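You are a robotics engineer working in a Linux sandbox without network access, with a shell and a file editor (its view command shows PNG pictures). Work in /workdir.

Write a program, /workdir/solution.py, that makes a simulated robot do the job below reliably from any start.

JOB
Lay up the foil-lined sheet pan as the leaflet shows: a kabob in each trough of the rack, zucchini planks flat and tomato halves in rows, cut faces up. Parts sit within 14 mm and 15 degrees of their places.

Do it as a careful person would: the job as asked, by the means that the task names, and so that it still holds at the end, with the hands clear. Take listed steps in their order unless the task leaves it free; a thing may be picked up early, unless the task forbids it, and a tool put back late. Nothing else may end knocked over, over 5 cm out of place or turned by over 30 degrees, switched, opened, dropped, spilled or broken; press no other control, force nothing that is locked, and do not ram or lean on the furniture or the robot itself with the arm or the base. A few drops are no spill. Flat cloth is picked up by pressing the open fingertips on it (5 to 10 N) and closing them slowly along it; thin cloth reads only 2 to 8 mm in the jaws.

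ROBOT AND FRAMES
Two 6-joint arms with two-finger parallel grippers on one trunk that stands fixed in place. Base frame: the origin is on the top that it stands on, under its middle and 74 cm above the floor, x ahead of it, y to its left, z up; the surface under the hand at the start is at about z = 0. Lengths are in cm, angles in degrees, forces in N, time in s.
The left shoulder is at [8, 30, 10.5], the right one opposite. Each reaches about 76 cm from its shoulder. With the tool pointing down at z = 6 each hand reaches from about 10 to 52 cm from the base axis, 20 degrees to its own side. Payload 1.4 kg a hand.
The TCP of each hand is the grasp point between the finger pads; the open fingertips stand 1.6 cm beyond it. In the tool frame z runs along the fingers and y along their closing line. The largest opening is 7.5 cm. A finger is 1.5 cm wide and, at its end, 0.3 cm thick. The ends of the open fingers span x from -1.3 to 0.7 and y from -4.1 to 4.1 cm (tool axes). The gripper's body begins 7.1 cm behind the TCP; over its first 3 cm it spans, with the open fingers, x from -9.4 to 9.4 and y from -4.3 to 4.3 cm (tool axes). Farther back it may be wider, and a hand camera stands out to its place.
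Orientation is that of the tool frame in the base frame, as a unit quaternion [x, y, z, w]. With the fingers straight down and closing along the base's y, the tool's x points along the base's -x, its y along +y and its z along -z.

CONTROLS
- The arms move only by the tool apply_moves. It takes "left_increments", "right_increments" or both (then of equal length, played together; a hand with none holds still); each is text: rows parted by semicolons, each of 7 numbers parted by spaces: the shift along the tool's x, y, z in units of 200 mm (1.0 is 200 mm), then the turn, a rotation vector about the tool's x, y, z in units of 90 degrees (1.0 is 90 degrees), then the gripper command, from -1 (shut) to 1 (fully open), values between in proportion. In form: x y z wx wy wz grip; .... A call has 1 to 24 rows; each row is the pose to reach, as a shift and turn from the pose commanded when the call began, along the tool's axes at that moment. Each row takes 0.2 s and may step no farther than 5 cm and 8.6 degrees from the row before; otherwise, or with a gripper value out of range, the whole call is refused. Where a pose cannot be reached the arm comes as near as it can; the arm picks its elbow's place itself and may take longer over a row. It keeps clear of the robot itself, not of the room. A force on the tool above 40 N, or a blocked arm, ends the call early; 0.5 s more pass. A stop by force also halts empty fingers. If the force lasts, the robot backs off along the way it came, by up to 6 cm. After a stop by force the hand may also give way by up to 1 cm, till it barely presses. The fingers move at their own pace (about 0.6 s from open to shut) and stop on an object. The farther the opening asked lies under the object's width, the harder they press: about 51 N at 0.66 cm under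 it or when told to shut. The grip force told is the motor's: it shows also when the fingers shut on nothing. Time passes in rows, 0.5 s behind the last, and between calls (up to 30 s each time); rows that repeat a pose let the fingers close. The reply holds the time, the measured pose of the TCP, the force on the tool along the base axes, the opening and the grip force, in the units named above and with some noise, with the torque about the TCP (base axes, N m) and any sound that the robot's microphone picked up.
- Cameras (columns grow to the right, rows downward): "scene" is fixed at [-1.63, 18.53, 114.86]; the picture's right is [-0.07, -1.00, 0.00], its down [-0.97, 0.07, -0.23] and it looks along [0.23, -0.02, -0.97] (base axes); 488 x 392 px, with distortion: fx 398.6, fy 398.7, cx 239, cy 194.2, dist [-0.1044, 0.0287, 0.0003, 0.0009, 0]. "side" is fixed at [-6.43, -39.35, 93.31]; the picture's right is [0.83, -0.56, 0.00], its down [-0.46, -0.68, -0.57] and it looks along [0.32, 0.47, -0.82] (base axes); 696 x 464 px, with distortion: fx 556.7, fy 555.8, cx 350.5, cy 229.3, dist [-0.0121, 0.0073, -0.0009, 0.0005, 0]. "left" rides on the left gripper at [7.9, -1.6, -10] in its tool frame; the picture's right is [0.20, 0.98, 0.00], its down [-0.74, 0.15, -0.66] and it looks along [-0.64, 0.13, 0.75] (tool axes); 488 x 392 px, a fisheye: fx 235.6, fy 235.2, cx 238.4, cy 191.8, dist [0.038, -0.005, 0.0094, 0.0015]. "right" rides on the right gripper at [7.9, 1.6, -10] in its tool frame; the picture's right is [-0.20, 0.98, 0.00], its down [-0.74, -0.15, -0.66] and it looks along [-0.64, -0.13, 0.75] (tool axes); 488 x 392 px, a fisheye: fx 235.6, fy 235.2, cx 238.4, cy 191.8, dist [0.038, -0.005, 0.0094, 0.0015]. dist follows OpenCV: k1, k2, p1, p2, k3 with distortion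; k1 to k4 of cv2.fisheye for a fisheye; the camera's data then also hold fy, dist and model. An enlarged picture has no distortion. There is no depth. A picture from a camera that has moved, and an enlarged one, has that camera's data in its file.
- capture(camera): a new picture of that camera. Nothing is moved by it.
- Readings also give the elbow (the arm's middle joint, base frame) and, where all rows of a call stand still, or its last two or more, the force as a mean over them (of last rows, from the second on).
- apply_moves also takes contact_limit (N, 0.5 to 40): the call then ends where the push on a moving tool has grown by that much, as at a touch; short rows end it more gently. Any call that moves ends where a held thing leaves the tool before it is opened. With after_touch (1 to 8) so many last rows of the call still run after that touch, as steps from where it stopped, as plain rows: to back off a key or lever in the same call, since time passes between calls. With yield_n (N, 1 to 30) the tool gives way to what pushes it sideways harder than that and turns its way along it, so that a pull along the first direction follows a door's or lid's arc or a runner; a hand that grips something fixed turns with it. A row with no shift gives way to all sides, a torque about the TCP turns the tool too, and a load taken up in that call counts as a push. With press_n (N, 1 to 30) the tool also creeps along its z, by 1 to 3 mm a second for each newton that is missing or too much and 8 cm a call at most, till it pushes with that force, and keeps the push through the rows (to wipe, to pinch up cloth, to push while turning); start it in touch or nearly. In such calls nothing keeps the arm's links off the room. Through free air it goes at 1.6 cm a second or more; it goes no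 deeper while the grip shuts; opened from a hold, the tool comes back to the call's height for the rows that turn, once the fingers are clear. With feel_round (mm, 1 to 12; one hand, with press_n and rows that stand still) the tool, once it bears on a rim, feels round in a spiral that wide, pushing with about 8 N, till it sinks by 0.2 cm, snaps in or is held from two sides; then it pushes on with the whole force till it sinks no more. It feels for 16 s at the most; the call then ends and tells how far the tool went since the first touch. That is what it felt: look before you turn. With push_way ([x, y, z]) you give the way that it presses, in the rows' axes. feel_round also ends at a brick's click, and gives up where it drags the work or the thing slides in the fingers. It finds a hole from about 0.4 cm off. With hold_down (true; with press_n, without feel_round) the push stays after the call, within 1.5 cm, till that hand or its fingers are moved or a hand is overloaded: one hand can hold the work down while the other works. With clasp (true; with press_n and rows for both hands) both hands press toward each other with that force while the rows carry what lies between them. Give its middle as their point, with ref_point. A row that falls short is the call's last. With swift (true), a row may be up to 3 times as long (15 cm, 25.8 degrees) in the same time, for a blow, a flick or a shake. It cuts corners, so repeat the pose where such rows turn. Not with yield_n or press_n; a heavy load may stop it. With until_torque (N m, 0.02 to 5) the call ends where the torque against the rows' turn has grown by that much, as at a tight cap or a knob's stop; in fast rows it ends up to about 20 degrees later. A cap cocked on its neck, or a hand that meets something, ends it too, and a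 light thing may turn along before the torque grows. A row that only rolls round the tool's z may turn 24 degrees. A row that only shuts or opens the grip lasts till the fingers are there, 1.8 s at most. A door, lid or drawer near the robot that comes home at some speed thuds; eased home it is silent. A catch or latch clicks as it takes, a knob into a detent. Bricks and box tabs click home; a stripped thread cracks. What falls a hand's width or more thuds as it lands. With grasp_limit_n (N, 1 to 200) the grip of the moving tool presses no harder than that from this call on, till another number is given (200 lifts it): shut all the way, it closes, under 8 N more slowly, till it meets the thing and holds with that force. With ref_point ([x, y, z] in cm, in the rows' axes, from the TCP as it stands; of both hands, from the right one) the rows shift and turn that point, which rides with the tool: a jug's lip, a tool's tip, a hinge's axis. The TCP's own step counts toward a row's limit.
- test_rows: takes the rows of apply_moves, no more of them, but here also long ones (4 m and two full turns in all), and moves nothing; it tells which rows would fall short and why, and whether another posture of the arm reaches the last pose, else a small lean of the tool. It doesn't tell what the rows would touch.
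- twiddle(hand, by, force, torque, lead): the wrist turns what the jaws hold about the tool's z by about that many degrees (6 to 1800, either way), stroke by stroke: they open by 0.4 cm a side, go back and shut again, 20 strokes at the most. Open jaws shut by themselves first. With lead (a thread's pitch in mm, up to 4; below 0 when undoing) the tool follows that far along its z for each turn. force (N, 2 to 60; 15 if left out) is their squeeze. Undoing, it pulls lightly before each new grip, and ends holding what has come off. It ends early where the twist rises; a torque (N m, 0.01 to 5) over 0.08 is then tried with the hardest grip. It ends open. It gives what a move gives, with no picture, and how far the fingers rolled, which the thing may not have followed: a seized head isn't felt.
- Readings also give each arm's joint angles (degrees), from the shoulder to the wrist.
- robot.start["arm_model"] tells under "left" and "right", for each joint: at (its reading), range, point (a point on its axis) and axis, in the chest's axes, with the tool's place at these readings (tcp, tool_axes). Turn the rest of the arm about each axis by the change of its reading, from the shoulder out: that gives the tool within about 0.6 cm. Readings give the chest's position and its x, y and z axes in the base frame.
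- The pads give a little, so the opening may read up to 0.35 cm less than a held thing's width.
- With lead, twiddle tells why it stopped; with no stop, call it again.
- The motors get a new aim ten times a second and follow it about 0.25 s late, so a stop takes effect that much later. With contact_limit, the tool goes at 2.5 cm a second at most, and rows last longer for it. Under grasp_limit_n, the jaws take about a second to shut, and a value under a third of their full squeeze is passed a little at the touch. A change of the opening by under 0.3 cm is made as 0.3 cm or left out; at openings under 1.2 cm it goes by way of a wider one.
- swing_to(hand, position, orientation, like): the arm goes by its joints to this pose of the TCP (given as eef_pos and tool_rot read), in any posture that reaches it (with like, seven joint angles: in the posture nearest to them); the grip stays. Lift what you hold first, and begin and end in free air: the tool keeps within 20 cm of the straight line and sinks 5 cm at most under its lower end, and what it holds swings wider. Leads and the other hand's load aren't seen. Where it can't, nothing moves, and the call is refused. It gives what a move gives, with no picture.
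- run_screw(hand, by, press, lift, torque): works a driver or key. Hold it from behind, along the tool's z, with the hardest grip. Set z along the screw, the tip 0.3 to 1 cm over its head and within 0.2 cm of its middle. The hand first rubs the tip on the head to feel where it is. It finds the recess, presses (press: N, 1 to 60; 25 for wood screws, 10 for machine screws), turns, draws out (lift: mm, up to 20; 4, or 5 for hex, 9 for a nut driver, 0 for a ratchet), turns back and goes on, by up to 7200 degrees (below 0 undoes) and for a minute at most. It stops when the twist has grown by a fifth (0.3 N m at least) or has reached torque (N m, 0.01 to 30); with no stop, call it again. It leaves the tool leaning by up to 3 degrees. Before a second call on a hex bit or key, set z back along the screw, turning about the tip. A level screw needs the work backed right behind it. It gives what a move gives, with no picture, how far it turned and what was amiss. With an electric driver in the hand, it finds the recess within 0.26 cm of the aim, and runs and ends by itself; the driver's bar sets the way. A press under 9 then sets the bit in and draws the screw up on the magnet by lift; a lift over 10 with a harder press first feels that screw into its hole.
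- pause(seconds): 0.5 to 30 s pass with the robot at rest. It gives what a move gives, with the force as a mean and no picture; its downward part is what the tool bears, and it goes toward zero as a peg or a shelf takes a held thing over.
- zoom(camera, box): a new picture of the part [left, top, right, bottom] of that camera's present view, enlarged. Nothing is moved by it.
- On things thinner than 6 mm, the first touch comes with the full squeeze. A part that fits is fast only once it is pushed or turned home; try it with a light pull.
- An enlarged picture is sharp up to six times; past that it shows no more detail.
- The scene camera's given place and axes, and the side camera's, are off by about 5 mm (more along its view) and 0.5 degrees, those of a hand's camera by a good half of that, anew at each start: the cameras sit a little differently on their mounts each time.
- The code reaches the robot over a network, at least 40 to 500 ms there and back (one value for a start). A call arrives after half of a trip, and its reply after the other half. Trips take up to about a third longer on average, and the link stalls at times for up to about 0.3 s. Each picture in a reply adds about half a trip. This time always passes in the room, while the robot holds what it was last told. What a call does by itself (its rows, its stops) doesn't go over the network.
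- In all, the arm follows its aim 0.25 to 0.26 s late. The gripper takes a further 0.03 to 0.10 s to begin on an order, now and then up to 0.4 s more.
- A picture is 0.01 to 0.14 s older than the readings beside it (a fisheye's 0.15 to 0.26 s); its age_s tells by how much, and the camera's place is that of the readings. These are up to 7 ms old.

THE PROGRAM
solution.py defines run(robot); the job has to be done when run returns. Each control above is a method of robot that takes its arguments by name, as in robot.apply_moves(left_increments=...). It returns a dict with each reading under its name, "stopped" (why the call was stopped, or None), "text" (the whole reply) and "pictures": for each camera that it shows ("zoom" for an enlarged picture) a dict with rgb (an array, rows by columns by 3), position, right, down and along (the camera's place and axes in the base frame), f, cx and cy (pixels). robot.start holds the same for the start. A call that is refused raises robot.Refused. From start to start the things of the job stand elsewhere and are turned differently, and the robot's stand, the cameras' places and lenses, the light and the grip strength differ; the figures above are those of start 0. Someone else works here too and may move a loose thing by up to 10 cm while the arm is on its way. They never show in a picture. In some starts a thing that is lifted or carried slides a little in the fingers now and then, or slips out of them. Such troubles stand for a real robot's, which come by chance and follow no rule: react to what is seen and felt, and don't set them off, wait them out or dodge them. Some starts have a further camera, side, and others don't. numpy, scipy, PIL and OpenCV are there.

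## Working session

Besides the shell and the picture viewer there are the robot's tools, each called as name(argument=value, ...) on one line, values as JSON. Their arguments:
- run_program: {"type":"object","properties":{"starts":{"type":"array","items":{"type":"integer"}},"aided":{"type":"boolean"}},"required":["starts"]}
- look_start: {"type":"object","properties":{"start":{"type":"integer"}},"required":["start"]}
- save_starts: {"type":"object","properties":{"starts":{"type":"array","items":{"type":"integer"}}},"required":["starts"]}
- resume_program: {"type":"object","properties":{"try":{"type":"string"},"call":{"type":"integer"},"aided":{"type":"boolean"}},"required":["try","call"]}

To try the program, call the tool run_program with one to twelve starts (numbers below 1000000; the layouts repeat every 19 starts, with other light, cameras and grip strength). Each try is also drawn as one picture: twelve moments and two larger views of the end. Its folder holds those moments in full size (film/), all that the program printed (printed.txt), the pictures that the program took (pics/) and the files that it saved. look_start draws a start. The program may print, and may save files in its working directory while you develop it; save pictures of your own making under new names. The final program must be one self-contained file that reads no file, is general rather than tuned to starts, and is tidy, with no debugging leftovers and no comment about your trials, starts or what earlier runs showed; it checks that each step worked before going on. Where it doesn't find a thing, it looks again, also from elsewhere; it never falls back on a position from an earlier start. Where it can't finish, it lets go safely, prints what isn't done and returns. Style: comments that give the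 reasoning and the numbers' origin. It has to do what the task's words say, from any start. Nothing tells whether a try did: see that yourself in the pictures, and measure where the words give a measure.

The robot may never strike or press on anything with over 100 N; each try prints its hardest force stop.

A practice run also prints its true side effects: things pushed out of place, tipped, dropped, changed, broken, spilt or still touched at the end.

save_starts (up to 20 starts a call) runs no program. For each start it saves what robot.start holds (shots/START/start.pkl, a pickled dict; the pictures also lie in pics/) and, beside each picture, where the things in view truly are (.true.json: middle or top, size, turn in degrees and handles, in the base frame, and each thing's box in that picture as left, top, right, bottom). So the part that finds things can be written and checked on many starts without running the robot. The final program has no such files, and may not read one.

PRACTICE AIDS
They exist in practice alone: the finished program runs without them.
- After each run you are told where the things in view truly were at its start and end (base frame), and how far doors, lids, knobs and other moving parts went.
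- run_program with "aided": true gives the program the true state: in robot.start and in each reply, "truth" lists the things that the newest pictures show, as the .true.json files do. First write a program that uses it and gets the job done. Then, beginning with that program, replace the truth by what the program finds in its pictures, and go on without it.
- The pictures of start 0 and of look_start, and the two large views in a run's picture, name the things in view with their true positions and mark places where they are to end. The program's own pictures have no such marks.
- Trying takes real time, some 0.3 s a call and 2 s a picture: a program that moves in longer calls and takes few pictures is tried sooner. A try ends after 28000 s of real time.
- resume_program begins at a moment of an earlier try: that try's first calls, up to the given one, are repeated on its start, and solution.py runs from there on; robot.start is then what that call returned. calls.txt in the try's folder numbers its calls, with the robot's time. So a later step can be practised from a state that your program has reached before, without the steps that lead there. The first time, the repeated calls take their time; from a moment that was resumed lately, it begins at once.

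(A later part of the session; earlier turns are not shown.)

```bash
cd /workdir; cat src/p0*.py src/p1*.py src/p2*.py
```

```text
"""Lay up the sheet pan as its leaflet shows: rack, kabobs, zucchini planks, tomato halves.

The work goes in rounds. With both arms parked, the scene camera tells where everything lies; the
first part of the leaflet's order that is not yet in its place is then moved by one hand. A part
that was shifted by someone, slipped or landed badly is simply met again in the next round.

The arms' readings are off by millimetres and degrees, so each hand finds its true pose by fitting
the outlines of the surveyed things to its own picture, and learns its error as it goes.

Lengths are in cm. Angles are in degrees, except in rotation vectors (radians). All places are in
the base frame as the scene camera sees it.
"""
import collections
import contextlib
import copy
import functools
import itertools

import cv2
import numpy as np
from scipy.spatial.transform import Rotation

# ---------------------------------------------------------------- geometry

UP = np.array([0., 0., 1.])


def turn(vector):
    return Rotation.from_rotvec(np.array(vector, float)).as_matrix()


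def turn_vector(R):
    return Rotation.from_matrix(R).as_rotvec()


def about(axis, degrees):
    """Rotation about base axis 0, 1 or 2."""
    c, s = np.cos(np.radians(degrees)), np.sin(np.radians(degrees))
    i, j = (axis + 1) % 3, (axis + 2) % 3
    R = np.eye(3)
    R[i, i], R[i, j], R[j, i], R[j, j] = c, -s, s, c
    return R


def wrap(degrees, period=360):
    return (degrees + period / 2) % period - period / 2


def heading(vector):
    return np.degrees(np.arctan2(vector[1], vector[0]))


def norm(vectors):
    return np.linalg.norm(vectors, axis=-1)


def grid(*axes):
    return np.array(list(itertools.product(*axes)), float)


def ramp(value, low, high):
    return np.clip((value - low) / (high - low), 0, 1)


# ---------------------------------------------------------------- the things

def ring(radius, z):
    a = np.radians(np.arange(0, 360, 15))
    return np.c_[radius * np.cos(a), radius * np.sin(a), np.full(len(a), z)]


def rounded(a, b, radius, z):
    return np.array([[sx * (a - radius + radius * np.cos(t)), sy * (b - radius + radius * np.sin(t)), z]
                     for sx in (1, -1) for sy in (1, -1) for t in np.radians([0, 30, 60, 90])])


# Convex hulls about each thing's middle, as measured in close pictures. x runs along a kabob or a
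# plank, and across the short side of the pan and the platters.
HULL = {
    'tomato': np.vstack([ring(r, 1.15 - d) for d, r in ((0, 2.4), (.7, 2.35), (1.4, 2.), (2., 1.5), (2.3, 1.))]),
    'plank': np.array([[x + .12 * y * s * k, y * s * k, .9 - d] for s in (1, -1)
                       for d, k in ((0, 1), (.6, .97), (1.2, .83), (1.8, .55))
                       for x, y in ((-4.43, 1.75), (0, 1.83), (4.43, 1.75))]),
    'kabob': np.vstack([ring(r, s * x)[:, ::-1] for s in (1, -1)
                        for x, r in ((0, 1.55), (3, 1.5), (4.1, 1.25), (4.8, .8), (5.2, .15))]),
    'rack': grid((-6.2, 6.2), (-9.4, 9.4), (-1.3, 1.3)),
    'platter': np.vstack([rounded(11.5, 14.5, 1.8, .6), rounded(11.5, 14.5, 1.8, .4), rounded(10.7, 13.7, 1.5, -.6)]),
    'pan': np.vstack([rounded(12.3, 17.2, 1.8, 1.), rounded(10.5, 15.3, 1.5, -1.2)]),
    # A folded card, about the middle of its front foot; x points to the wall behind it.
    'leaflet': np.array([[x, y, z] for x, z in ((0, 0), (15.3, 26.5), (19.3, 0)) for y in (-21, 21)]),
}
HALF_HEIGHT = {kind: -points[:, 2].min() for kind, points in HULL.items()}
COLOUR = {'tomato': 'red', 'kabob': 'red', 'plank': 'green', 'rack': 'sharp', 'fingers': 'sharp',
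          'pan': 'foil', 'platter': 'pale', 'leaflet': 'pale'}
FOOD = ('kabob', 'plank', 'tomato')
STEPS = ('rack', *FOOD)         # in the leaflet's order

# The rack is four open half-pipes along its x between two end plates.
ROWS = np.array([7.08, 2.36, -2.36, -7.08])
RIM_HALF, RIM_Z, TROUGH_Z = 1.45, .25, -.35

# The points on which each thing may rest.
UNDERSIDE = {
    'tomato': HULL['tomato'][48:],
    'plank': np.vstack([grid(np.linspace(-4.3, 4.3, 21), (-y, y), [z]) for y, z in ((1, -.9), (1.5, -.3))]),
    'kabob': np.array([[x, 0, np.interp(abs(x), (2.5, 4.1, 4.8), (-1.55, -1.25, -.8))] for x in np.linspace(-4.8, 4.8, 25)]),
    'rack': np.vstack([grid((-6.1, 6.1), np.linspace(-9.4, 9.4, 41), [-1.3]), grid(np.linspace(-5.5, 5.5, 21), ROWS, [-.6])]),
}
# Half sizes, heights of floor and rim, and from how far inside the edge to how far the wall slopes.
TRAYS = {'platter': (11.5, 14.5, .4, 1.2, (.7, 1.6)), 'pan': (12.3, 17.2, .4, 2.4, (1.2, 2.))}

# A finger's two edges as its hand's camera sees them, from the tip up, with the jaws wide open
# (tool axes; averaged over many pictures).
FINGER_EDGES = np.array([[[-.37, 3.75, 1.54], [-1.49, 3.75, .34], [-2.43, 3.75, -.96], [-3.15, 3.75, -2.36]],
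                         [[.53, 4.11, 1.54], [.53, 4.31, .34], [.53, 4.56, -.96], [.53, 5.13, -2.36]]])

# Things that are found by straight edges: the ends of each edge, and the points to look at per edge.
LINES = {
    'rack': (np.array([[[-5.4, y + s * RIM_HALF, RIM_Z], [5.4, y + s * RIM_HALF, RIM_Z]] for y in ROWS for s in (1, -1)]
                      + [[[s * 6.05, -9.4, 1.3], [s * 6.05, 9.4, 1.3]] for s in (1, -1)]), 10),
    'fingers': (np.array([edge[i:i + 2] * [1, s, 1] for edge in FINGER_EDGES for i in range(3) for s in (1, -1)]), 4),
}


class Thing:
    def __init__(self, kind, p, R):
        self.kind, self.p, self.R = kind, np.array(p, float), R
        self.quality = 1.                               # how well a picture bore it out

    @property
    def yaw(self):
        return heading(self.R[:, 0])

    def hull(self):
        return HULL[self.kind] @ self.R.T + self.p

    def local(self, points):
        return (points - self.p) @ self.R

    def seen_from(self, p, R):
        """The thing in the frame that has this pose."""
        return Thing(self.kind, (self.p - p) @ R, R.T @ self.R)

    def covers(self, point):
        """Whether the point lies within 1 cm of the thing's box, seen from above."""
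        return (np.abs(self.local(point)) < HULL[self.kind].max(0) + 1)[:2].all()

    def moved(self, motion, pivot):
        """The thing after a shift (motion[:3]) and a turn (motion[3:]) about the pivot."""
        Q = turn(motion[3:])
        return Thing(self.kind, pivot + motion[:3] + Q @ (self.p - pivot), Q @ self.R)

    def outline(self, eye):
        """Points on the edges that show from the eye, and the edges' directions, anticlockwise."""
        if self.kind in LINES:
            ends, count = LINES[self.kind]
            a, b = np.split(ends @ self.R.T + self.p, 2, axis=1)
            points = a + (b - a) * (np.arange(count)[:, None] + .5) / count
            along = np.broadcast_to((b - a) / norm(b - a)[..., None], points.shape)
            return points.reshape(-1, 3), along.reshape(-1, 3)
        corners = self.hull()
        if self.kind in FOOD:
            view, step = (self.p - eye) / norm(self.p - eye), .5
        else:
            view, step = -UP, 1.2
        u = np.cross(view, [.31, .72, .62])             # any direction that is not a line of sight
        u /= norm(u)
        rays = corners - eye
        flat = np.c_[rays @ u, rays @ np.cross(u, view)] / np.maximum(rays @ view, .4)[:, None]
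        loop = corners[cv2.convexHull(flat.astype(np.float32), returnPoints=False)[:, 0]]
        loop = np.vstack([loop, loop[:1]])
        s = np.r_[0, np.cumsum(norm(np.diff(loop, axis=0)))]
        t = np.arange(step / 2, s[-1], step)
        behind, points, ahead = (np.stack([np.interp((t + d) % s[-1], s, loop[:, i]) for i in range(3)], 1)
                                 for d in (-.15, 0, .15))
        along = (ahead - behind) / norm(ahead - behind)[:, None]
        if self.kind == 'leaflet':                      # higher up, the pale wall is behind it
            return points[points[:, 2] < 5], along[points[:, 2] < 5]
        return points, along


# ---------------------------------------------------------------- pictures

COUNTER = grid(range(-4, 67, 5), range(-60, 71, 5), [0])       # surely on the counter's top


def sample(image, uv):
    flat = uv.reshape(-1, uv.shape[-2], 2).astype(np.float32)
    return cv2.remap(image, flat[..., 0], flat[..., 1], cv2.INTER_LINEAR, borderValue=0).reshape(uv.shape[:-1])


def colour_maps(rgb, counter):
    """How red, how green and how pale (not wood) each pixel is, from 0 to 1.

    In logarithms of colour ratios, brightness drops out and a colour cast is a mere shift. Wood
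    and all grey things lie on one line there, so the pixels that show the counter tell the shift.
    Meat lies 0.28 to one side of that line, tomato more, zucchini 0.26 to the other side; grey
    lies 0.45 along it from wood, and the blue platter 0.6.
    """
    smooth = cv2.GaussianBlur(rgb.astype(np.float32), (0, 0), .7)
    log = np.log(smooth + 8)
    u, v = log[..., 0] - log[..., 1], log[..., 2] - log[..., 1]
    across, along = .8 * u + .6 * v, .8 * v - .6 * u
    lit = (smooth.max(2) > 40) & (smooth.max(2) < 245) & (np.abs(across) < .18)
    wood = lit & counter & (along < -.33)
    if wood.mean() > .03:
        across, along = across - np.median(across[wood]), along - np.median(along[wood])
    elif lit.any():
        across, along = across - np.median(across[lit]), along + .53    # wood's usual place
    light = np.log(rgb.astype(np.float32).mean(2) + 30)
    green = ramp(-across - .25 * np.maximum(along - .15, 0), .05, .2)
    # Glare washes a plank's colour out to a bright yellow; on the foil it is whiter (v above -0.08).
    yellow = ramp(-across, .03, .07) * ramp(-v, .06, .1) * (smooth[..., 1] > 170) * sheen(green, light)
    return {'red': ramp(across, .07, .22),
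            'green': np.maximum(green, cv2.morphologyEx(yellow, cv2.MORPH_OPEN, np.ones((5, 5)))),
            'pale': ramp(along, .08, .26),
            'light': light, 'glitter': glitter(light)}


def sheen(green, light):
    """Pixels between green ones that are brighter than these.

    Where the lamp mirrors in a plank's wet face, only the peel along its two sides stays green.
    A plank is up to 80 pixels wide.
    """
    def farther(mask):
        return cv2.distanceTransform((~mask).astype(np.uint8), cv2.DIST_L2, 5) > 40

    between = farther(farther(green > .6))
    return between & (light * cv2.blur(green, (81, 81)) > cv2.blur(green * light, (81, 81)))


def glitter(light):
    """How strongly the brightness changes in every direction at once, from 0 to 1.

    The foil mirrors the room's colours, but its crumpled rim always glitters (0.05 and more),
    while wood, platters and straight edges stay under 0.015.
    """
    dx, dy = cv2.Sobel(light, -1, 1, 0) / 8, cv2.Sobel(light, -1, 0, 1) / 8
    a, b, c = (cv2.GaussianBlur(product, (0, 0), 1.5) for product in (dx * dx, dx * dy, dy * dy))
    least = np.sqrt(np.maximum((a + c) / 2 - np.hypot((a - c) / 2, b), 0))
    return cv2.erode(ramp(least, .015, .05), np.ones((5, 5)))           # takes back the blur's spread


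class View:
    """A picture with its camera: a zoom (no distortion), a fixed camera or a hand's fisheye."""

    def __init__(self, picture):
        self.rgb = picture['rgb']
        self.P = np.array(picture['position'], float)
        u, _, v = np.linalg.svd(np.array([picture['right'], picture['down'], picture['along']], float).T)
        self.R = u @ v
        self.f = np.array([picture['f'], picture.get('fy', picture['f'])])
        self.c = np.array([picture['cx'], picture['cy']])
        self.fisheye = picture.get('model') == 'fisheye'
        self.dist = picture.get('dist')
        self.free = np.ones(self.rgb.shape[:2], np.float32)     # 0 where the hand itself is in the way
        self.maps = colour_maps(self.rgb, self.paint(COUNTER) > 0)
        # Foil is merely pale where it glares or is seen from near by. From afar, the blur makes
        # pale things seem about 2 pixels larger.
        pale = self.maps['pale'] if self.fisheye else cv2.erode(self.maps['pale'], np.ones((5, 5)))
        self.maps['foil'] = np.maximum(self.maps['glitter'], pale)

    def placed(self, P, R):
        view = copy.copy(self)
        view.P, view.R = P, R
        return view

    def project(self, points):
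        q = (points - self.P) @ self.R
        k = self.dist
        if self.fisheye:
            r = norm(q[..., :2]) + 1e-9
            t = np.minimum(np.arctan2(r, q[..., 2]), 1.5)       # far outside the picture anyway
            m = q[..., :2] * (t * np.polyval([*k[3::-1], 1], t * t) / r)[..., None]
        else:
            m = q[..., :2] / np.maximum(q[..., 2:], 1e-3)
            if k is not None:                           # the tangential terms are under 0.2 px
                m = m * np.polyval([k[4], k[1], k[0], 1], np.minimum((m * m).sum(-1), 1))[..., None]
        return m * self.f + self.c

    def margin(self, uv):
        """How many pixels inside the frame."""
        return np.minimum(uv, np.array(self.free.shape[::-1]) - 1 - uv).min(-1)

    def paint(self, points):
        """Mask of the convex hull of the points."""
        mask = np.zeros(self.free.shape, np.uint8)
        cv2.fillConvexPoly(mask, cv2.convexHull(np.round(self.project(points)).clip(-9e3, 9e3).astype(np.int32)), 1)
        return mask

    def masked(self, points):
        """The view without what the points' convex hull covers, and 3 pixels round it."""
        view = copy.copy(self)
        view.free = self.free * (1 - cv2.dilate(self.paint(points), np.ones((7, 7), np.uint8)))
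        return view

    def edges(self, colour, points, along, reach):
        """Looks across each outline point for its edge, about `reach` pixels to either side.

        Returns the outward normals, the edges' offsets in pixels, a belief from 0 to 1 in each,
        and which points can be seen at all.
        """
        uv = self.project(points)
        tangent = self.project(points + .05 * along) - uv
        tangent /= norm(tangent)[:, None] + 1e-9
        normal = np.c_[-tangent[:, 1], tangent[:, 0]]
        half, k = int(2.5 * reach) + 2, max(2, int(reach / 2))
        line = uv[:, None] + (np.arange(-half - k, half + k) + .5)[:, None] * normal[:, None]
        hidden = sample(self.free, line) < .99
        if colour == 'sharp':
            # Bare metal has no colour of its own: take any sudden change of brightness that
            # keeps on along the line, which the foil's crinkles do not.
            light = np.mean([sample(self.maps['light'], line + d * tangent[:, None]) for d in range(-6, 7, 2)], 0)
            change = np.abs(np.diff(light, axis=1))
            change = cv2.GaussianBlur(change, (3, 1), .8) - cv2.blur(change, (9, 1))
            step = ramp(change[:, k - 1:1 - k], 0, .06)
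        else:
            total = np.cumsum(np.pad(sample(self.maps[colour], line), ((0, 0), (1, 0))), 1)
            step = np.maximum(2 * total[:, k:-k] - total[:, :-2 * k] - total[:, 2 * k:], 0) / k
        blocked = np.cumsum(np.pad(hidden, ((0, 0), (1, 0))), 1)
        strength = (step * (blocked[:, 2 * k:] == blocked[:, :-2 * k])) ** 3
        offsets = np.arange(-half, half + 1)
        rated = strength * np.exp(-.5 * (offsets / reach) ** 2)
        peak = strength * (np.abs(offsets - offsets[rated.argmax(1)][:, None]) <= k)
        offset = (peak * offsets).sum(1) / (peak.sum(1) + 1e-9)
        best = rated.max(1)
        return normal, offset, best / (best + .03), ~hidden[:, half + k - 2:half + k + 2].any(1)

    def support(self, thing):
        """The share of the thing's visible outline that has an edge, and the share that is visible."""
        points, along = thing.outline(self.P)
        _, offset, belief, seen = self.edges(COLOUR[thing.kind], points, along, 2)
        return (belief * np.exp(-.5 * (offset / 2) ** 2))[seen].sum() / max(seen.sum(), 1), seen.mean()


def fit(view, things, pivot, cov, reaches, start=None):
    """The rigid motion of the things about the pivot that lays their outlines on the picture's edges.

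    cov is what is known of the motion beforehand. The search narrows over `reaches` (pixels).
    Returns the motion, the information that the picture gave on it, and a score for comparing fits.
    """
    motion = np.zeros(6) if start is None else start
    prior = np.linalg.inv(cov)
    for reach in reaches:
        rows, offsets, weights, score = [], [], [], 0
        for thing in things:
            colour = COLOUR[thing.kind]
            points, along = thing.moved(motion, pivot).outline(view.P)
            normal, offset, belief, seen = view.edges(colour, points, along, reach)
            uv = view.project(points)
            slope = np.stack([((view.project(points + .01 * d) - uv) * normal).sum(1) / .01 for d in np.eye(3)], 1)
            # Outlines are known to about 0.1 cm (food, rack) or 0.2 cm (foil, platters), and
            # neighbouring points share their errors, so each counts as a quarter.
            noise = np.hypot(max(1, reach / 2), norm(slope) * (.15 if colour in ('pale', 'foil') else .06))
            rows.append(np.c_[slope, np.cross(points - pivot - motion[:3], slope)] / noise[:, None])
            offsets.append(offset / noise)
            weights.append(belief * seen / 4)
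            score += ((belief * np.exp(-.5 * (offset / noise / 1.3) ** 2) - .3) * seen).sum()
        J, offsets, weights = np.vstack(rows), np.concatenate(offsets), np.concatenate(weights)
        step = np.zeros(6)
        for _ in range(4):                              # reweighting lets false edges drop out
            w = weights / (1 + (offsets - J @ step) ** 2)
            information = J.T @ (J * w[:, None])
            step = np.linalg.solve(information + prior, J.T @ (w * offsets) - prior @ motion)
        motion = motion + step
    return motion, information, score - motion @ prior @ motion


def spread(shift, degrees):
    """Covariance of a motion from its standard deviations."""
    return np.diag(np.r_[np.ones(3) * shift, np.radians(np.ones(3) * degrees)] ** 2)


def best_fit(view, things, pivot, cov, tries):
    """fit, begun from several guesses so that a neighbouring edge does not catch it."""
    guesses = np.random.default_rng(0).multivariate_normal(np.zeros(6), cov * .7, tries)
    guesses[0] = 0
    wide = np.sqrt(cov[:3, :3].trace() / 3) * view.f[0] / norm(pivot - view.P)
    reaches = np.geomspace(np.clip(1.3 * wide, 4, 14), 2.5, 5)
    rough = max((fit(view, things, pivot, cov, reaches, guess) for guess in guesses), key=lambda result: result[2])
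    return fit(view, things, pivot, cov, (2, 2, 1.5), rough[0])
```

```bash
cd /workdir; cat src/p3*.py
```

```text
# ---------------------------------------------------------------- finding things

class Chart:
    """A raster over the counter as far as the arms reach; rows run along x, columns along y."""
    LOW, HIGH = np.array([-16., -76.]), np.array([80., 88.])

    def __init__(self, cell, low=LOW, high=HIGH):
        self.cell, self.low = cell, np.array(low, float)
        self.shape = tuple(np.ceil((np.array(high) - self.low) / cell).astype(int))

    def place(self, index):
        return self.low + np.array(index) * self.cell

    def index(self, points):
        return np.clip(np.round((points[..., :2] - self.low) / self.cell).astype(int), 0, np.array(self.shape) - 1)

    def points(self, z):
        return np.dstack([self.place(np.indices(self.shape).transpose(1, 2, 0)), np.full(self.shape, z)])

    def paint(self, points):
        mask = np.zeros(self.shape, np.uint8)
        corners = np.round((points[:, 1::-1] - self.low[::-1]) / self.cell * 8).astype(np.int32)
        cv2.fillConvexPoly(mask, cv2.convexHull(corners), 1, shift=3)
        return mask > 0

    def disc(self, radius):
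        n = int(radius / self.cell + .5)
        return cv2.getStructuringElement(cv2.MORPH_ELLIPSE, (2 * n + 1, 2 * n + 1))

    def mosaic(self, views, names, z):
        """The views' maps laid on the plane at height z, each cell from the view it is deepest in,
        and which cells are seen at all."""
        points, depth = self.points(z), np.zeros(self.shape)
        out = {name: np.zeros(self.shape, np.float32) for name in names}
        for view in views:
            uv = view.project(points)
            margin = view.margin(uv) * (sample(view.free, uv) > .99)
            take = margin > depth
            depth[take] = margin[take]
            for name in names:
                out[name][take] = sample(view.maps[name], uv)[take]
        return out, depth > 0

    def match(self, image, pattern, radius, yaws):
        """Best score and yaw per cell for a pattern (x, y -> weights) that is turned through the yaws."""
        n = int(radius / self.cell)
        x, y = np.mgrid[-n:n + 1, -n:n + 1] * self.cell
        best, best_yaw = np.full(self.shape, -9, np.float32), np.zeros(self.shape)
        for yaw in yaws:
            c, s = np.cos(np.radians(yaw)), np.sin(np.radians(yaw))
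            score = cv2.filter2D(image, -1, pattern(c * x + s * y, c * y - s * x).astype(np.float32),
                                 borderType=cv2.BORDER_CONSTANT)
            best_yaw[score > best] = yaw
            best = np.maximum(best, score)
        return best, best_yaw

    def peaks(self, score, yaws, least, apart, most):
        score = score.copy()
        for _ in range(most):
            i = np.unravel_index(score.argmax(), self.shape)
            if score[i] < least:
                return
            yield self.place(i), yaws[i]
            cv2.circle(score, (int(i[1]), int(i[0])), int(apart / self.cell), -9, -1)


def box_pattern(a, b, radius, inner, outer, weight=1.):
    """A rounded box: the mean over a band inside its edge, less that over a band outside."""
    def pattern(x, y):
        x, y = np.abs(x) - a + radius, np.abs(y) - b + radius
        d = np.hypot(np.maximum(x, 0), np.maximum(y, 0)) + np.minimum(np.maximum(x, y), 0) - radius
        inside, outside = (d > inner[0]) & (d < inner[1]), (d > outer[0]) & (d < outer[1])
        return inside / inside.sum() - weight * outside / outside.sum()
    return pattern


def leaflet_pattern(x, y):
    """The foot of the card: pale above its front edge, wood before it and beside its corners."""
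    inside = (x > .3) & (x < 2) & (np.abs(y) < 20.5)
    before = (x < -.3) & (x > -2) & (np.abs(y) < 20.5)
    beside = (x > -.3) & (x < 2) & (np.abs(y) > 21.8) & (np.abs(y) < 25)
    return inside / inside.sum() - .7 * before / before.sum() - .3 * beside / beside.sum()


def clearest(views, thing):
    """The view that holds the thing deepest inside its frame."""
    return max(views, key=lambda view: np.sort(view.margin(view.project(thing.hull())))[len(HULL[thing.kind]) // 8])


def settle(views, thing, shift=.6, degrees=5):
    """The thing, slid and turned on its support to suit the picture, and its outline's support."""
    view = clearest(views, thing)
    cov = spread([shift, shift, .01], [.01, .01, degrees])
    thing = thing.moved(fit(view, [thing], thing.p, cov, (5, 4, 3, 2, 1.5))[0], thing.p)
    support, seen = view.support(thing)
    return thing, support * min(1, seen / .6)


def find_fixtures(views):
    """The pan by its glittering rim; the platters and the leaflet as large pale shapes on the wood."""
    chart = Chart(.5)
    maps = chart.mosaic(views, ['pale', 'foil', 'glitter'], 1.5)[0]
    maps['foil'] = (maps['foil'] + maps['glitter']) / 2                 # a platter is pale too
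    found = []
    for kind, pattern, radius, yaws, count in (
            ('pan', box_pattern(12.3, 17.2, 1.8, (-1.6, -.2), (.4, 1.8)), 24, range(-44, 45, 3), 1),
            ('platter', box_pattern(11.5, 14.5, 1.8, (-1.8, -.3), (.3, 1.8)), 21, range(0, 180, 3), 2),
            ('leaflet', leaflet_pattern, 26, range(-20, 21, 2), 1)):
        score, best_yaw = chart.match(maps[COLOUR[kind]], pattern, radius, yaws)
        for other in found:
            score[norm(chart.points(0)[..., :2] - other.p[:2]) < 13] = 0
            if other.kind == 'pan':
                # The platters stand beside the pan and the leaflet behind it. The pale wall,
                # farther back, would pass for either.
                behind = chart.points(0)[..., 0] - other.p[0]
                score[(behind > 17) if kind == 'platter' else (np.abs(behind - 20) > 14)] = 0
        for xy, yaw in chart.peaks(score, best_yaw, .35, 18, count):
            found.append(settle(views, Thing(kind, [*xy, HALF_HEIGHT[kind]], about(2, yaw)), .8, 2)[0])
    return found


def floor_at(things, points):
    """Height of what a thing would rest on: the counter, a platter, the pan or their rims."""
    z = np.zeros(points.shape[:-1])
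    for thing in things:
        if thing.kind in TRAYS:
            a, b, floor, rim, slope = TRAYS[thing.kind]
            q = np.abs(thing.local(points))
            inside = np.minimum(a - q[..., 0], b - q[..., 1])
            z = np.maximum(z, (inside > 0) * (floor + (rim - floor) * (1 - ramp(inside, *slope))))
    return z


SLOPES = grid(*[np.linspace(-.4, .4, 41)] * 2)


def rest(things, kind, xy, yaw):
    """A thing of that kind lying there, as low as it can: tilted where an edge holds up one end."""
    thing = Thing(kind, [*xy, 0], about(2, yaw))
    under = UNDERSIDE[kind]
    points = under @ thing.R.T + thing.p
    z = floor_at(things, points)
    for rack in things:
        if rack.kind == 'rack' and kind != 'rack':
            x, y, _ = np.abs(rack.local(points)).T
            top = np.where(np.abs(y[:, None] - ROWS).min(1) < .8, TROUGH_Z, RIM_Z - .1)
            z = np.where((x < 6.3) & (y < 8.7), rack.p[2] + np.where(x > 5.85, 1.3, top), z)
    slopes = SLOPES if np.ptp(z) > .02 else np.zeros((1, 2))
    heights = (z - under[:, 2] - slopes @ under[:, :2].T).max(1)
    best = (heights + .3 * norm(slopes)).argmin()       # in doubt, level
    return Thing(kind, [*xy, heights[best]], thing.R @ turn([slopes[best, 1], -slopes[best, 0], 0]))


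def rack_cues(light, red, cell):
    """Maps of the signs that the rack's middle is at a cell, its troughs running down the rows.

    Bright streaks in the troughs are straight edges just like the rims, and stronger. So it also
    counts that the troughs are streaked and smooth (or hold kabobs) and the gaps between them are
    not, and that the end plates end where they should.
    """
    def cells(length):
        return int(length / cell) | 1

    def slope(image):
        return cv2.Sobel(image, -1, 1, 0, ksize=1) / cell

    def soften(strength, half):
        return strength / (strength + half)

    def mean_at(image, rows, columns, width=0):
        image = cv2.blur(image, (cells(width), 1))
        return np.mean([np.roll(image, (-round(r / cell), -round(c / cell)), (0, 1)) for r in rows for c in columns], 0)

    straight = np.abs(cv2.blur(slope(light), (1, cells(10))))
    sharp = cv2.dilate(np.maximum(straight - cv2.blur(straight, (cells(.7), 1)), 0), np.ones((1, cells(.25))))
    across = slope(light.T).T
    rough = cv2.blur(soften(np.abs(cv2.GaussianBlur(across, (0, 0), .1 / cell)), .2) * (1 - red), (1, cells(9)))
    plates = soften(cv2.dilate(np.abs(cv2.blur(across, (cells(2.2), 1))), np.ones((cells(.4), 1))), .4)
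    streaks = np.maximum(soften(straight, .4), cv2.blur(red, (1, cells(9))))
    gaps = (-9.4, -4.72, 0, 4.72, 9.4)
    return np.array([mean_at(soften(sharp, .2), [0], np.r_[ROWS - RIM_HALF, ROWS + RIM_HALF]),
                     mean_at(streaks, [0], ROWS, 2.8), mean_at(streaks, [0], gaps, 1.1),
                     mean_at(rough, [0], ROWS, 2.5), mean_at(rough, [0], gaps, 1.3),
                     mean_at(plates, (-6.05, 6.05), (-8.2, -4.7, 0, 4.7, 8.2)),
                     mean_at(plates, (-6.05, 6.05), (-10.9, 10.9))])


RACK_WEIGHTS = np.array([1, 1, -1, -2, 1.5, 1, -.5], np.float32)


def find_rack(views, fixtures, chart, yaws, expected=None):
    """The rack within the chart, and how well it matches. In doubt it is where it is expected."""
    maps = chart.mosaic(views, ['light', 'red'], 2.2)[0]
    size = int(np.hypot(*chart.shape))
    found = []
    for yaw in yaws:
        M = cv2.getRotationMatrix2D((chart.shape[1] / 2, chart.shape[0] / 2), -yaw, 1)
        M[:, 2] += (size - np.array(chart.shape[::-1])) / 2
        turned = [cv2.warpAffine(image, M, (size, size), borderMode=cv2.BORDER_REPLICATE) for image in maps.values()]
        score = np.tensordot(RACK_WEIGHTS, rack_cues(*turned, chart.cell), 1)
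        if expected is not None:
            at = M @ [*chart.index(expected.p)[::-1], 1]
            score += cv2.circle(np.zeros_like(score), (int(at[0]), int(at[1])), int(.7 / chart.cell), .25, -1)
        _, best, _, at = cv2.minMaxLoc(score)
        found.append((best, chart.place((cv2.invertAffineTransform(M) @ [*at, 1])[::-1]), yaw))
    best, xy, yaw = max(found, key=lambda item: item[0])
    return settle(views, rest(fixtures, 'rack', xy, yaw), .15, 1)[0], best


def find_food(views, fixtures, credible):
    """Every credible kabob, plank and tomato in sight, and the points that the red-checked towel covers."""
    chart = Chart(.25)
    for card in fixtures:
        if card.kind == 'leaflet':                      # it hides things, and its drawings have the food's colours
            views = [view.masked(card.hull()) for view in views]
    maps, seen = chart.mosaic(views, ['red', 'green'], 2.)
    candidates = []
    for kind, pattern, yaws in (
            ('tomato', box_pattern(2.4, 2.4, 2.4, (-9, -.4), (.5, 1.1), .7), [0]),
            ('kabob', box_pattern(5.2, 1.55, 1.55, (-9, -.3), (.4, 1.), .7), range(0, 180, 10)),
            ('plank', box_pattern(4.5, 1.85, .3, (-9, -.3), (.3, .9), .7), range(0, 180, 10))):
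        image = maps[COLOUR[kind]]
        score, best_yaw = chart.match(image, pattern, 7, yaws)
        for xy, yaw in chart.peaks(score, best_yaw, .3, 3.2, 14):
            if norm(xy - views[0].P[:2]) > 2 * views[0].P[2]:           # seen too flatly to be trusted
                continue
            thing, support = settle(views, rest(fixtures, kind, xy, yaw))
            area = chart.paint(thing.p + (thing.hull() - thing.p) * .85)
            thing = rest(fixtures, kind, thing.p[:2], thing.yaw)
            thing.quality = support * image[area].sum() / max(seen[area].sum(), .4 * area.sum(), 1)
            candidates.append(thing)
    food, taken = [], np.zeros(chart.shape, bool)
    for thing in sorted(filter(credible, candidates), key=lambda thing: -thing.quality):
        area = chart.paint(thing.hull())
        if taken[area].mean() < .4:
            food.append(thing)
            taken |= area
    beside = cv2.dilate(taken.astype(np.uint8), chart.disc(2.5)) > 0
    for pan in fixtures:
        if pan.kind == 'pan':                           # the foil mirrors what lies on it
            beside |= chart.paint(pan.hull())
    red = cv2.morphologyEx(((maps['red'] > .6) & ~beside).astype(np.uint8), cv2.MORPH_OPEN, chart.disc(.5))
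    count, labels, stats, _ = cv2.connectedComponentsWithStats(cv2.morphologyEx(red, cv2.MORPH_CLOSE, chart.disc(2)))
    large = [i for i in range(1, count) if stats[i, cv2.CC_STAT_AREA] * chart.cell ** 2 > 60]
    return food, chart.points(0)[np.isin(labels, large) & ~beside]
```

```bash
cd /workdir; cat src/p4*.py
```

```text
# ---------------------------------------------------------------- the arms

# Measures of an arm, from robot.start["arm_model"]: the foot's axis, the links from the shoulder
# out, the TCP's offset from the roll axis, and the elbow's reading when the arm is straight.
FOOT_AXIS = {'left': np.array([6., 30., 10.5]), 'right': np.array([6., -30., 10.5])}
SHOULDER, UPPER, FORE, WRIST, HAND, TCP_OFFSET, STRAIGHT = 2., 26.4, 25.22, 7.39, 16.65, 4.39, 13.77
DOWN = np.diag([-1., 1., -1.])
OPEN, TIP = 7.5, 1.6
MIDDLE = np.array([35., 10., 0.])       # of the work, roughly


def tool_axes(yaw, tilt=0, lean=0):
    """The tool pointing down, its camera behind it as seen along yaw. Tilt swings the fingers
    forward, lean swings them to the side."""
    return about(2, yaw) @ about(0, lean) @ about(1, -tilt) @ DOWN


def tool_angles(R):
    yaw, lean, tilt = Rotation.from_matrix(R @ DOWN).as_euler('ZXY', degrees=True)
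    return yaw, -tilt, lean


def posture(side, p, R):
    """For a tool pose: the six joint angles, and a point on each joint's axis with its direction.

    A pose that is too far away gives the straight arm.
    """
    wrist = p - HAND * R[:, 2] - TCP_OFFSET * R[:, 0]
    x, y, z = wrist - FOOT_AXIS[side]
    azimuth = heading((x, y))
    plane = about(2, azimuth)
    local = plane.T @ R
    pitch = np.arctan2(local[0, 2], local[2, 2]) % (2 * np.pi)
    r, h = np.hypot(x, y) - SHOULDER - WRIST * np.sin(pitch), z - WRIST * np.cos(pitch)
    bend = np.arccos(np.clip((r * r + h * h - UPPER ** 2 - FORE ** 2) / (2 * UPPER * FORE), -1, 1))
    lift = np.arctan2(r, h) - np.arctan2(FORE * np.sin(bend), UPPER + FORE * np.cos(bend))
    level = np.array([np.cos(pitch), 0, -np.sin(pitch)])
    roll = np.arctan2(level @ local[:, 1], level @ local[:, 0])
    angles = np.degrees([lift, bend, pitch - lift - bend, np.arcsin(np.clip(local[1, 2], -1, 1)), roll])
    a = np.array([np.pi / 2, lift, lift + bend, pitch - np.pi / 2])
    links = np.c_[np.sin(a), np.zeros(4), np.cos(a)] @ plane.T
    points = FOOT_AXIS[side] + np.cumsum(links[:3] * [[SHOULDER], [UPPER], [FORE]], 0)
    return (np.r_[azimuth, angles + [0, STRAIGHT, -STRAIGHT, 0, 0]],
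            np.vstack([FOOT_AXIS[side], points, wrist, wrist]),
            np.array([UP, plane[:, 1], plane[:, 1], plane[:, 1], links[3], R[:, 2]]))


# The joints' ranges less about 4 degrees; the elbow also keeps from straightening.
JOINT_LOW, JOINT_HIGH = np.array([-144, -80, 21, -85, -82, -114]), np.array([144, 112, 168, 85, 82, 114])


def error_basis(side, p, R):
    """How the tool's true pose departs from its reading, per unit of each likely cause.

    The causes: an offset at each joint, a sag at four of them in step with the hand's weight, a
    shift of the camera on its mount, and a shift and turn of the scene camera's frame.
    """
    _, points, axes = posture(side, p, R)
    joints = np.c_[np.cross(axes, p - points), axes]
    weight = (np.cross(p - 12 * R[:, 2] - 4 * R[:, 0] - points, -UP) * axes).sum(1) / 30
    frame = np.c_[np.cross(np.eye(3), p - MIDDLE), np.eye(3)]
    return np.vstack([joints, (joints * weight[:, None])[1:5], np.c_[R.T, np.zeros((3, 3))], np.eye(6)[:3], frame]).T


def cause_sizes(eye):
    """How large each cause is apt to be. The scene camera's aim is off by about 0.4 degrees each
    way, which shifts the counter the more, the farther and flatter it is seen."""
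    shift = np.radians(.4) * norm(eye - MIDDLE) ** 2 / eye[2]
    return np.r_[np.radians([1, 1, 1, 2, 2, 2, .7, .7, .7, .7]), .3, .3, .3, shift, shift, .3, np.radians([.3, .3, .5])]


UNEXPLAINED = spread(.17, .6)       # what those causes leave over from one posture to the next


def grip_for(opening):
    return float(np.clip(2 * opening / OPEN - 1, -1, 1))


def finger_points(opening):
    """Points on both fingers (tool axes). Each level: z, x from and to, thickness."""
    levels = ((1.6, -.2, .7, .33), (.8, -.9, .7, .46), (0, -1.6, .7, .6), (-1.1, -2.4, .7, .85),
              (-2.5, -3.1, .7, 1.4), (-3.9, -3.7, .8, 1.9), (-5.3, -4.8, .9, 2.5))
    return np.array([[x, s * (opening / 2 + y), z] for z, low, high, thick in levels
                     for x in np.linspace(low, high, 4) for y in (0, thick) for s in (1, -1)])


# The gripper's body, its camera and the wrist's motors (tool axes).
BODY = np.vstack([grid((-9.4, -7, -4.4, -2, .7), (-4.4, -2.2, 0, 2.2, 4.4), (-6.6, -10)),
                  grid((3.5, 6.5, 9.4), (-3.4, 0, 3.4), (-8.3, -12)),
                  grid((-8.4, -4.4, -.4), (-4, 0, 4), (-14, -18))])


def pose_point(p, R):
    """A pose as a point in a space where 3 cm, or 20 degrees, make one unit."""
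    return np.r_[p / 3, R.ravel() * 2]


class Stopped(Exception):
    """A move ended early: the hand met something, or lost what it held."""


class Hand:
    """One arm. Poses given to it and told by it are true ones, not readings."""

    def __init__(self, robot, side):
        self.robot, self.side = robot, side
        self.grip = 1.
        self.take(robot.start)
        sizes = cause_sizes(np.array(robot.start['pictures']['scene']['position']))
        self.information, self.evidence, self.causes = np.diag(sizes ** -2), np.zeros(len(sizes)), np.zeros(len(sizes))
        self.last_look = self.p, self.R, np.zeros(6)
        self.finger_shifts = []
        self.failures = np.zeros((0, 12))               # see pose_point

    def take(self, reply):
        self.p = np.array(reply[self.side + '_eef_pos'], float)
        self.R = Rotation.from_quat(reply[self.side + '_tool_rot']).as_matrix()
        self.width, self.force = reply[self.side + '_grip_width'], reply[self.side + '_gripper_force']
        self.reply = reply                                                                     #D

    def error(self, p, R):
        """True pose less reading. Near the last look, what that look left unexplained counts too."""
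        seen_p, seen_R, rest = self.last_look
        near = np.exp(-(norm(p - seen_p) / 15) ** 2 - ((R - seen_R) ** 2).sum() / .8)
        return error_basis(self.side, p, R) @ self.causes + near * rest

    def finger_shift(self):
        """Where the fingers are from where the camera's given mount would have them."""
        return np.median(self.finger_shifts, 0) if self.finger_shifts else np.zeros(3)

    def pose(self):
        error = self.error(self.p, self.R)
        R = turn(error[3:]) @ self.R
        return self.p + error[:3] + R @ self.finger_shift(), R

    def reading_for(self, p, R, rounds=2):
        p = p - R @ self.finger_shift()
        read_p, read_R = p, R
        for _ in range(rounds):
            error = self.error(read_p, read_R)
            read_p, read_R = p - error[:3], turn(-error[3:]) @ R
        return read_p, read_R

    def strain(self, p, R):
        """A cost for coming near the joints' limits; infinite if the pose is out of reach."""
        angles = posture(self.side, *self.reading_for(p, R, 1))[0]
        room = np.minimum(angles - JOINT_LOW, JOINT_HIGH - angles)
        return np.inf if room.min() < 0 else (np.maximum(1 - room / [10, 10, 25, 6, 10, 10], 0) ** 2).sum()

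    def distrust(self, p, R):
        self.failures = np.vstack([self.failures, pose_point(p, R)])

    def doubt(self, p, R):
        """A cost for being like the poses that failed, or that the robot would not go to."""
        return 1.5 * np.exp(-norm(self.failures - pose_point(p, R)) ** 2).sum()

    def station(self, azimuth, radius, z, tilt, yaw=0):
        """A pose by its place round the arm's foot; angles count outwards. The tool tilts away
        from the foot, since upright at such heights the wrist would be near its limit."""
        sign = 1 if self.side == 'left' else -1
        return (np.r_[FOOT_AXIS[self.side][:2] + radius * about(2, sign * azimuth)[:2, 0], z],
                about(2, sign * azimuth) @ about(1, -tilt) @ tool_axes(sign * yaw))

    def rows(self, readings, grip):
        rows, swing = [], np.zeros(3)
        for p, R in readings:
            short = turn_vector(self.R.T @ R)
            long = short * (1 - 2 * np.pi / (norm(short) + 1e-9))       # the same turn, the other way round
            swing = min(short, long, key=lambda way: norm(way - swing))
            rows.append((*((p - self.p) @ self.R / 20), *(swing / (np.pi / 2)), grip))
        return {self.side + '_increments': '; '.join(' '.join(f'{value:.5f}' for value in row) for row in rows)}

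    def would_reach(self, poses, opening):
        """Whether the robot, which keeps a margin from itself, would go through all the poses."""
        try:
            reply = self.robot.test_rows(**self.rows([self.reading_for(*pose) for pose in poses], grip_for(opening)))
        except self.robot.Refused:
            return False
        return not any('short' in key for key in reply)

    def send(self, readings, **options):
        try:
            reply = self.robot.apply_moves(**self.rows(readings, self.grip), **options)
        except self.robot.Refused as refusal:
            raise Stopped(f'a move was refused ({refusal})') from refusal
        self.take(reply)
        if reply['stopped']:
            raise Stopped(str(reply['stopped']).split('): ', 1)[-1].split(';')[0])

    def follow(self, poses, step=3.5, **options):
        """Moves through the poses, `step` cm or 1.8 times as many degrees a row.

        Rows count from the last command, which the soft arm misses by a little. Counting them
        from the reading instead carries that miss over, so that it cancels.
        """
        goals = [self.reading_for(p, R) for p, R in poses]
        while goals:
            readings, (p, R) = [], (self.p, self.R)
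            while goals and len(readings) < 23:
                shift, swing = goals[0][0] - p, turn_vector(R.T @ goals[0][1])
                count = np.ceil(max(norm(shift) / step, np.degrees(norm(swing)) / (1.8 * step), 1e-6))
                p, R = p + shift / count, R @ turn(swing / count)
                readings.append((p, R))
                if count == 1:
                    goals.pop(0)
            self.send(readings + readings[-1:], **options)

    def arrive(self, p, R, within, step=3.5, **options):
        """Moves straight to the pose, and again while the joints' friction leaves it short."""
        for _ in range(3):
            self.follow([(p, R)], step, **options)
            if norm(self.pose()[0] - p) < within:
                return
        if norm(self.pose()[0] - p) > .6:
            raise Stopped('the arm cannot get there')

    def jaws(self, opening, limit=200):
        """Sets the opening and the most force, and waits for the fingers, which at times start late."""
        self.grip = grip_for(opening)
        with contextlib.suppress(Stopped):              # a soft thing that gives way may be told as lost
            self.send([(self.p, self.R)], grasp_limit_n=limit)
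        if abs(self.width - opening) > .15:
            self.take(self.robot.pause(seconds=.6))

    def creep(self, width):
        """Closes on a soft thing of about that width, with 2 to 6 N.

        A force limit is passed too far at the touch for that, and jaws that stall above the asked
        opening press on hard. So they go by their least step: 0.21 cm is made as 0.3, which
        leaves them just under what is asked and adds about 4 N on a tomato.
        """
        self.jaws(width + .3)
        self.jaws(width - .02)
        for enough in (2.5, .9, .9, .9):
            if self.force < enough:
                self.jaws(self.width - .21)

    def holds(self):
        """Whether the jaws press on something; empty, they read under 0.6 N."""
        for _ in range(2):
            if self.force > .9:
                return True
            self.take(self.robot.pause(seconds=.5))
        return self.force > .9

    def picture(self):
        """The hand camera's view in the tool's own frame, with the gripper masked out."""
        view = View(self.robot.capture(camera=self.side)['pictures'][self.side])
        view = view.placed((view.P - self.p) @ self.R, self.R.T @ view.R)
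        if self.grip == 1 and len(self.finger_shifts) < 9:
            self.finger_shifts.append(best_fit(view, [Thing('fingers', np.zeros(3), np.eye(3))],
                                               np.zeros(3), spread(.3, .2), 4)[0][:3])
        fingers = finger_points(self.width) + self.finger_shift()
        rows, columns = np.indices(view.free.shape)
        hidden = (view.paint(fingers[::2]) | view.paint(fingers[1::2])
                  | view.paint(grid((.8, -5), np.linspace(-5, 5, 5), (-5.6, -13)))
                  | (np.hypot(rows - view.c[1], columns - view.c[0]) > 272))       # the lens's dark corners
        view.free = 1 - cv2.dilate(hidden, np.ones((3, 3), np.uint8)).astype(np.float32)
        return view

    def in_room(self, view):
        """A view from picture(), placed where the camera is believed to be."""
        p, R = self.pose()
        return view.placed(p + R @ (view.P - self.finger_shift()), R @ view.R)

    def locate(self, view, things):
        """Corrects the hand's pose by where it sees the things, and learns from the correction."""
        basis = error_basis(self.side, self.p, self.R)
        cov = basis @ np.linalg.solve(self.information, basis.T) + UNEXPLAINED
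        self.last_look = self.p, self.R, np.zeros(6)
        expected, p = basis @ self.causes, self.pose()[0]
        view = self.in_room(view)
        near = [thing for thing in things if norm(thing.p - view.P) < 48 and thing.kind != 'leaflet'
                and view.support(thing)[1] > .08]
        if not near:
            return False
        motion, seen, score = best_fit(view, near, p, cov, 12 if cov[:3, :3].trace() > .5 else 4)
        if score < 25:                                  # most looks score over 50; is the hand farther off?
            wide = best_fit(view, near, p, cov + spread(.6, 1.5), 12)
            log('  wide', wide[0] * [1, 1, 1, 57, 57, 57], wide[2], 'against', score)          #D
            if wide[2] > score + 10:
                (motion, seen, score), cov = wide, cov + spread(.6, 1.5)
        dbg_locate(self, view, near, motion, p, score, cov)                                    #D
        if score < 4:                                   # about a dozen outline points that agree
            return False
        # Things that seem moved one way mean a hand that is off the other way.
        blur = np.linalg.inv(np.eye(6) + seen @ UNEXPLAINED)
        self.information += basis.T @ blur @ seen @ basis
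        self.evidence += basis.T @ blur @ (seen @ expected - (seen + np.linalg.inv(cov)) @ motion)
        self.causes = np.linalg.solve(self.information, self.evidence)
        self.last_look = self.p, self.R, expected - motion - basis @ self.causes
        return True
```

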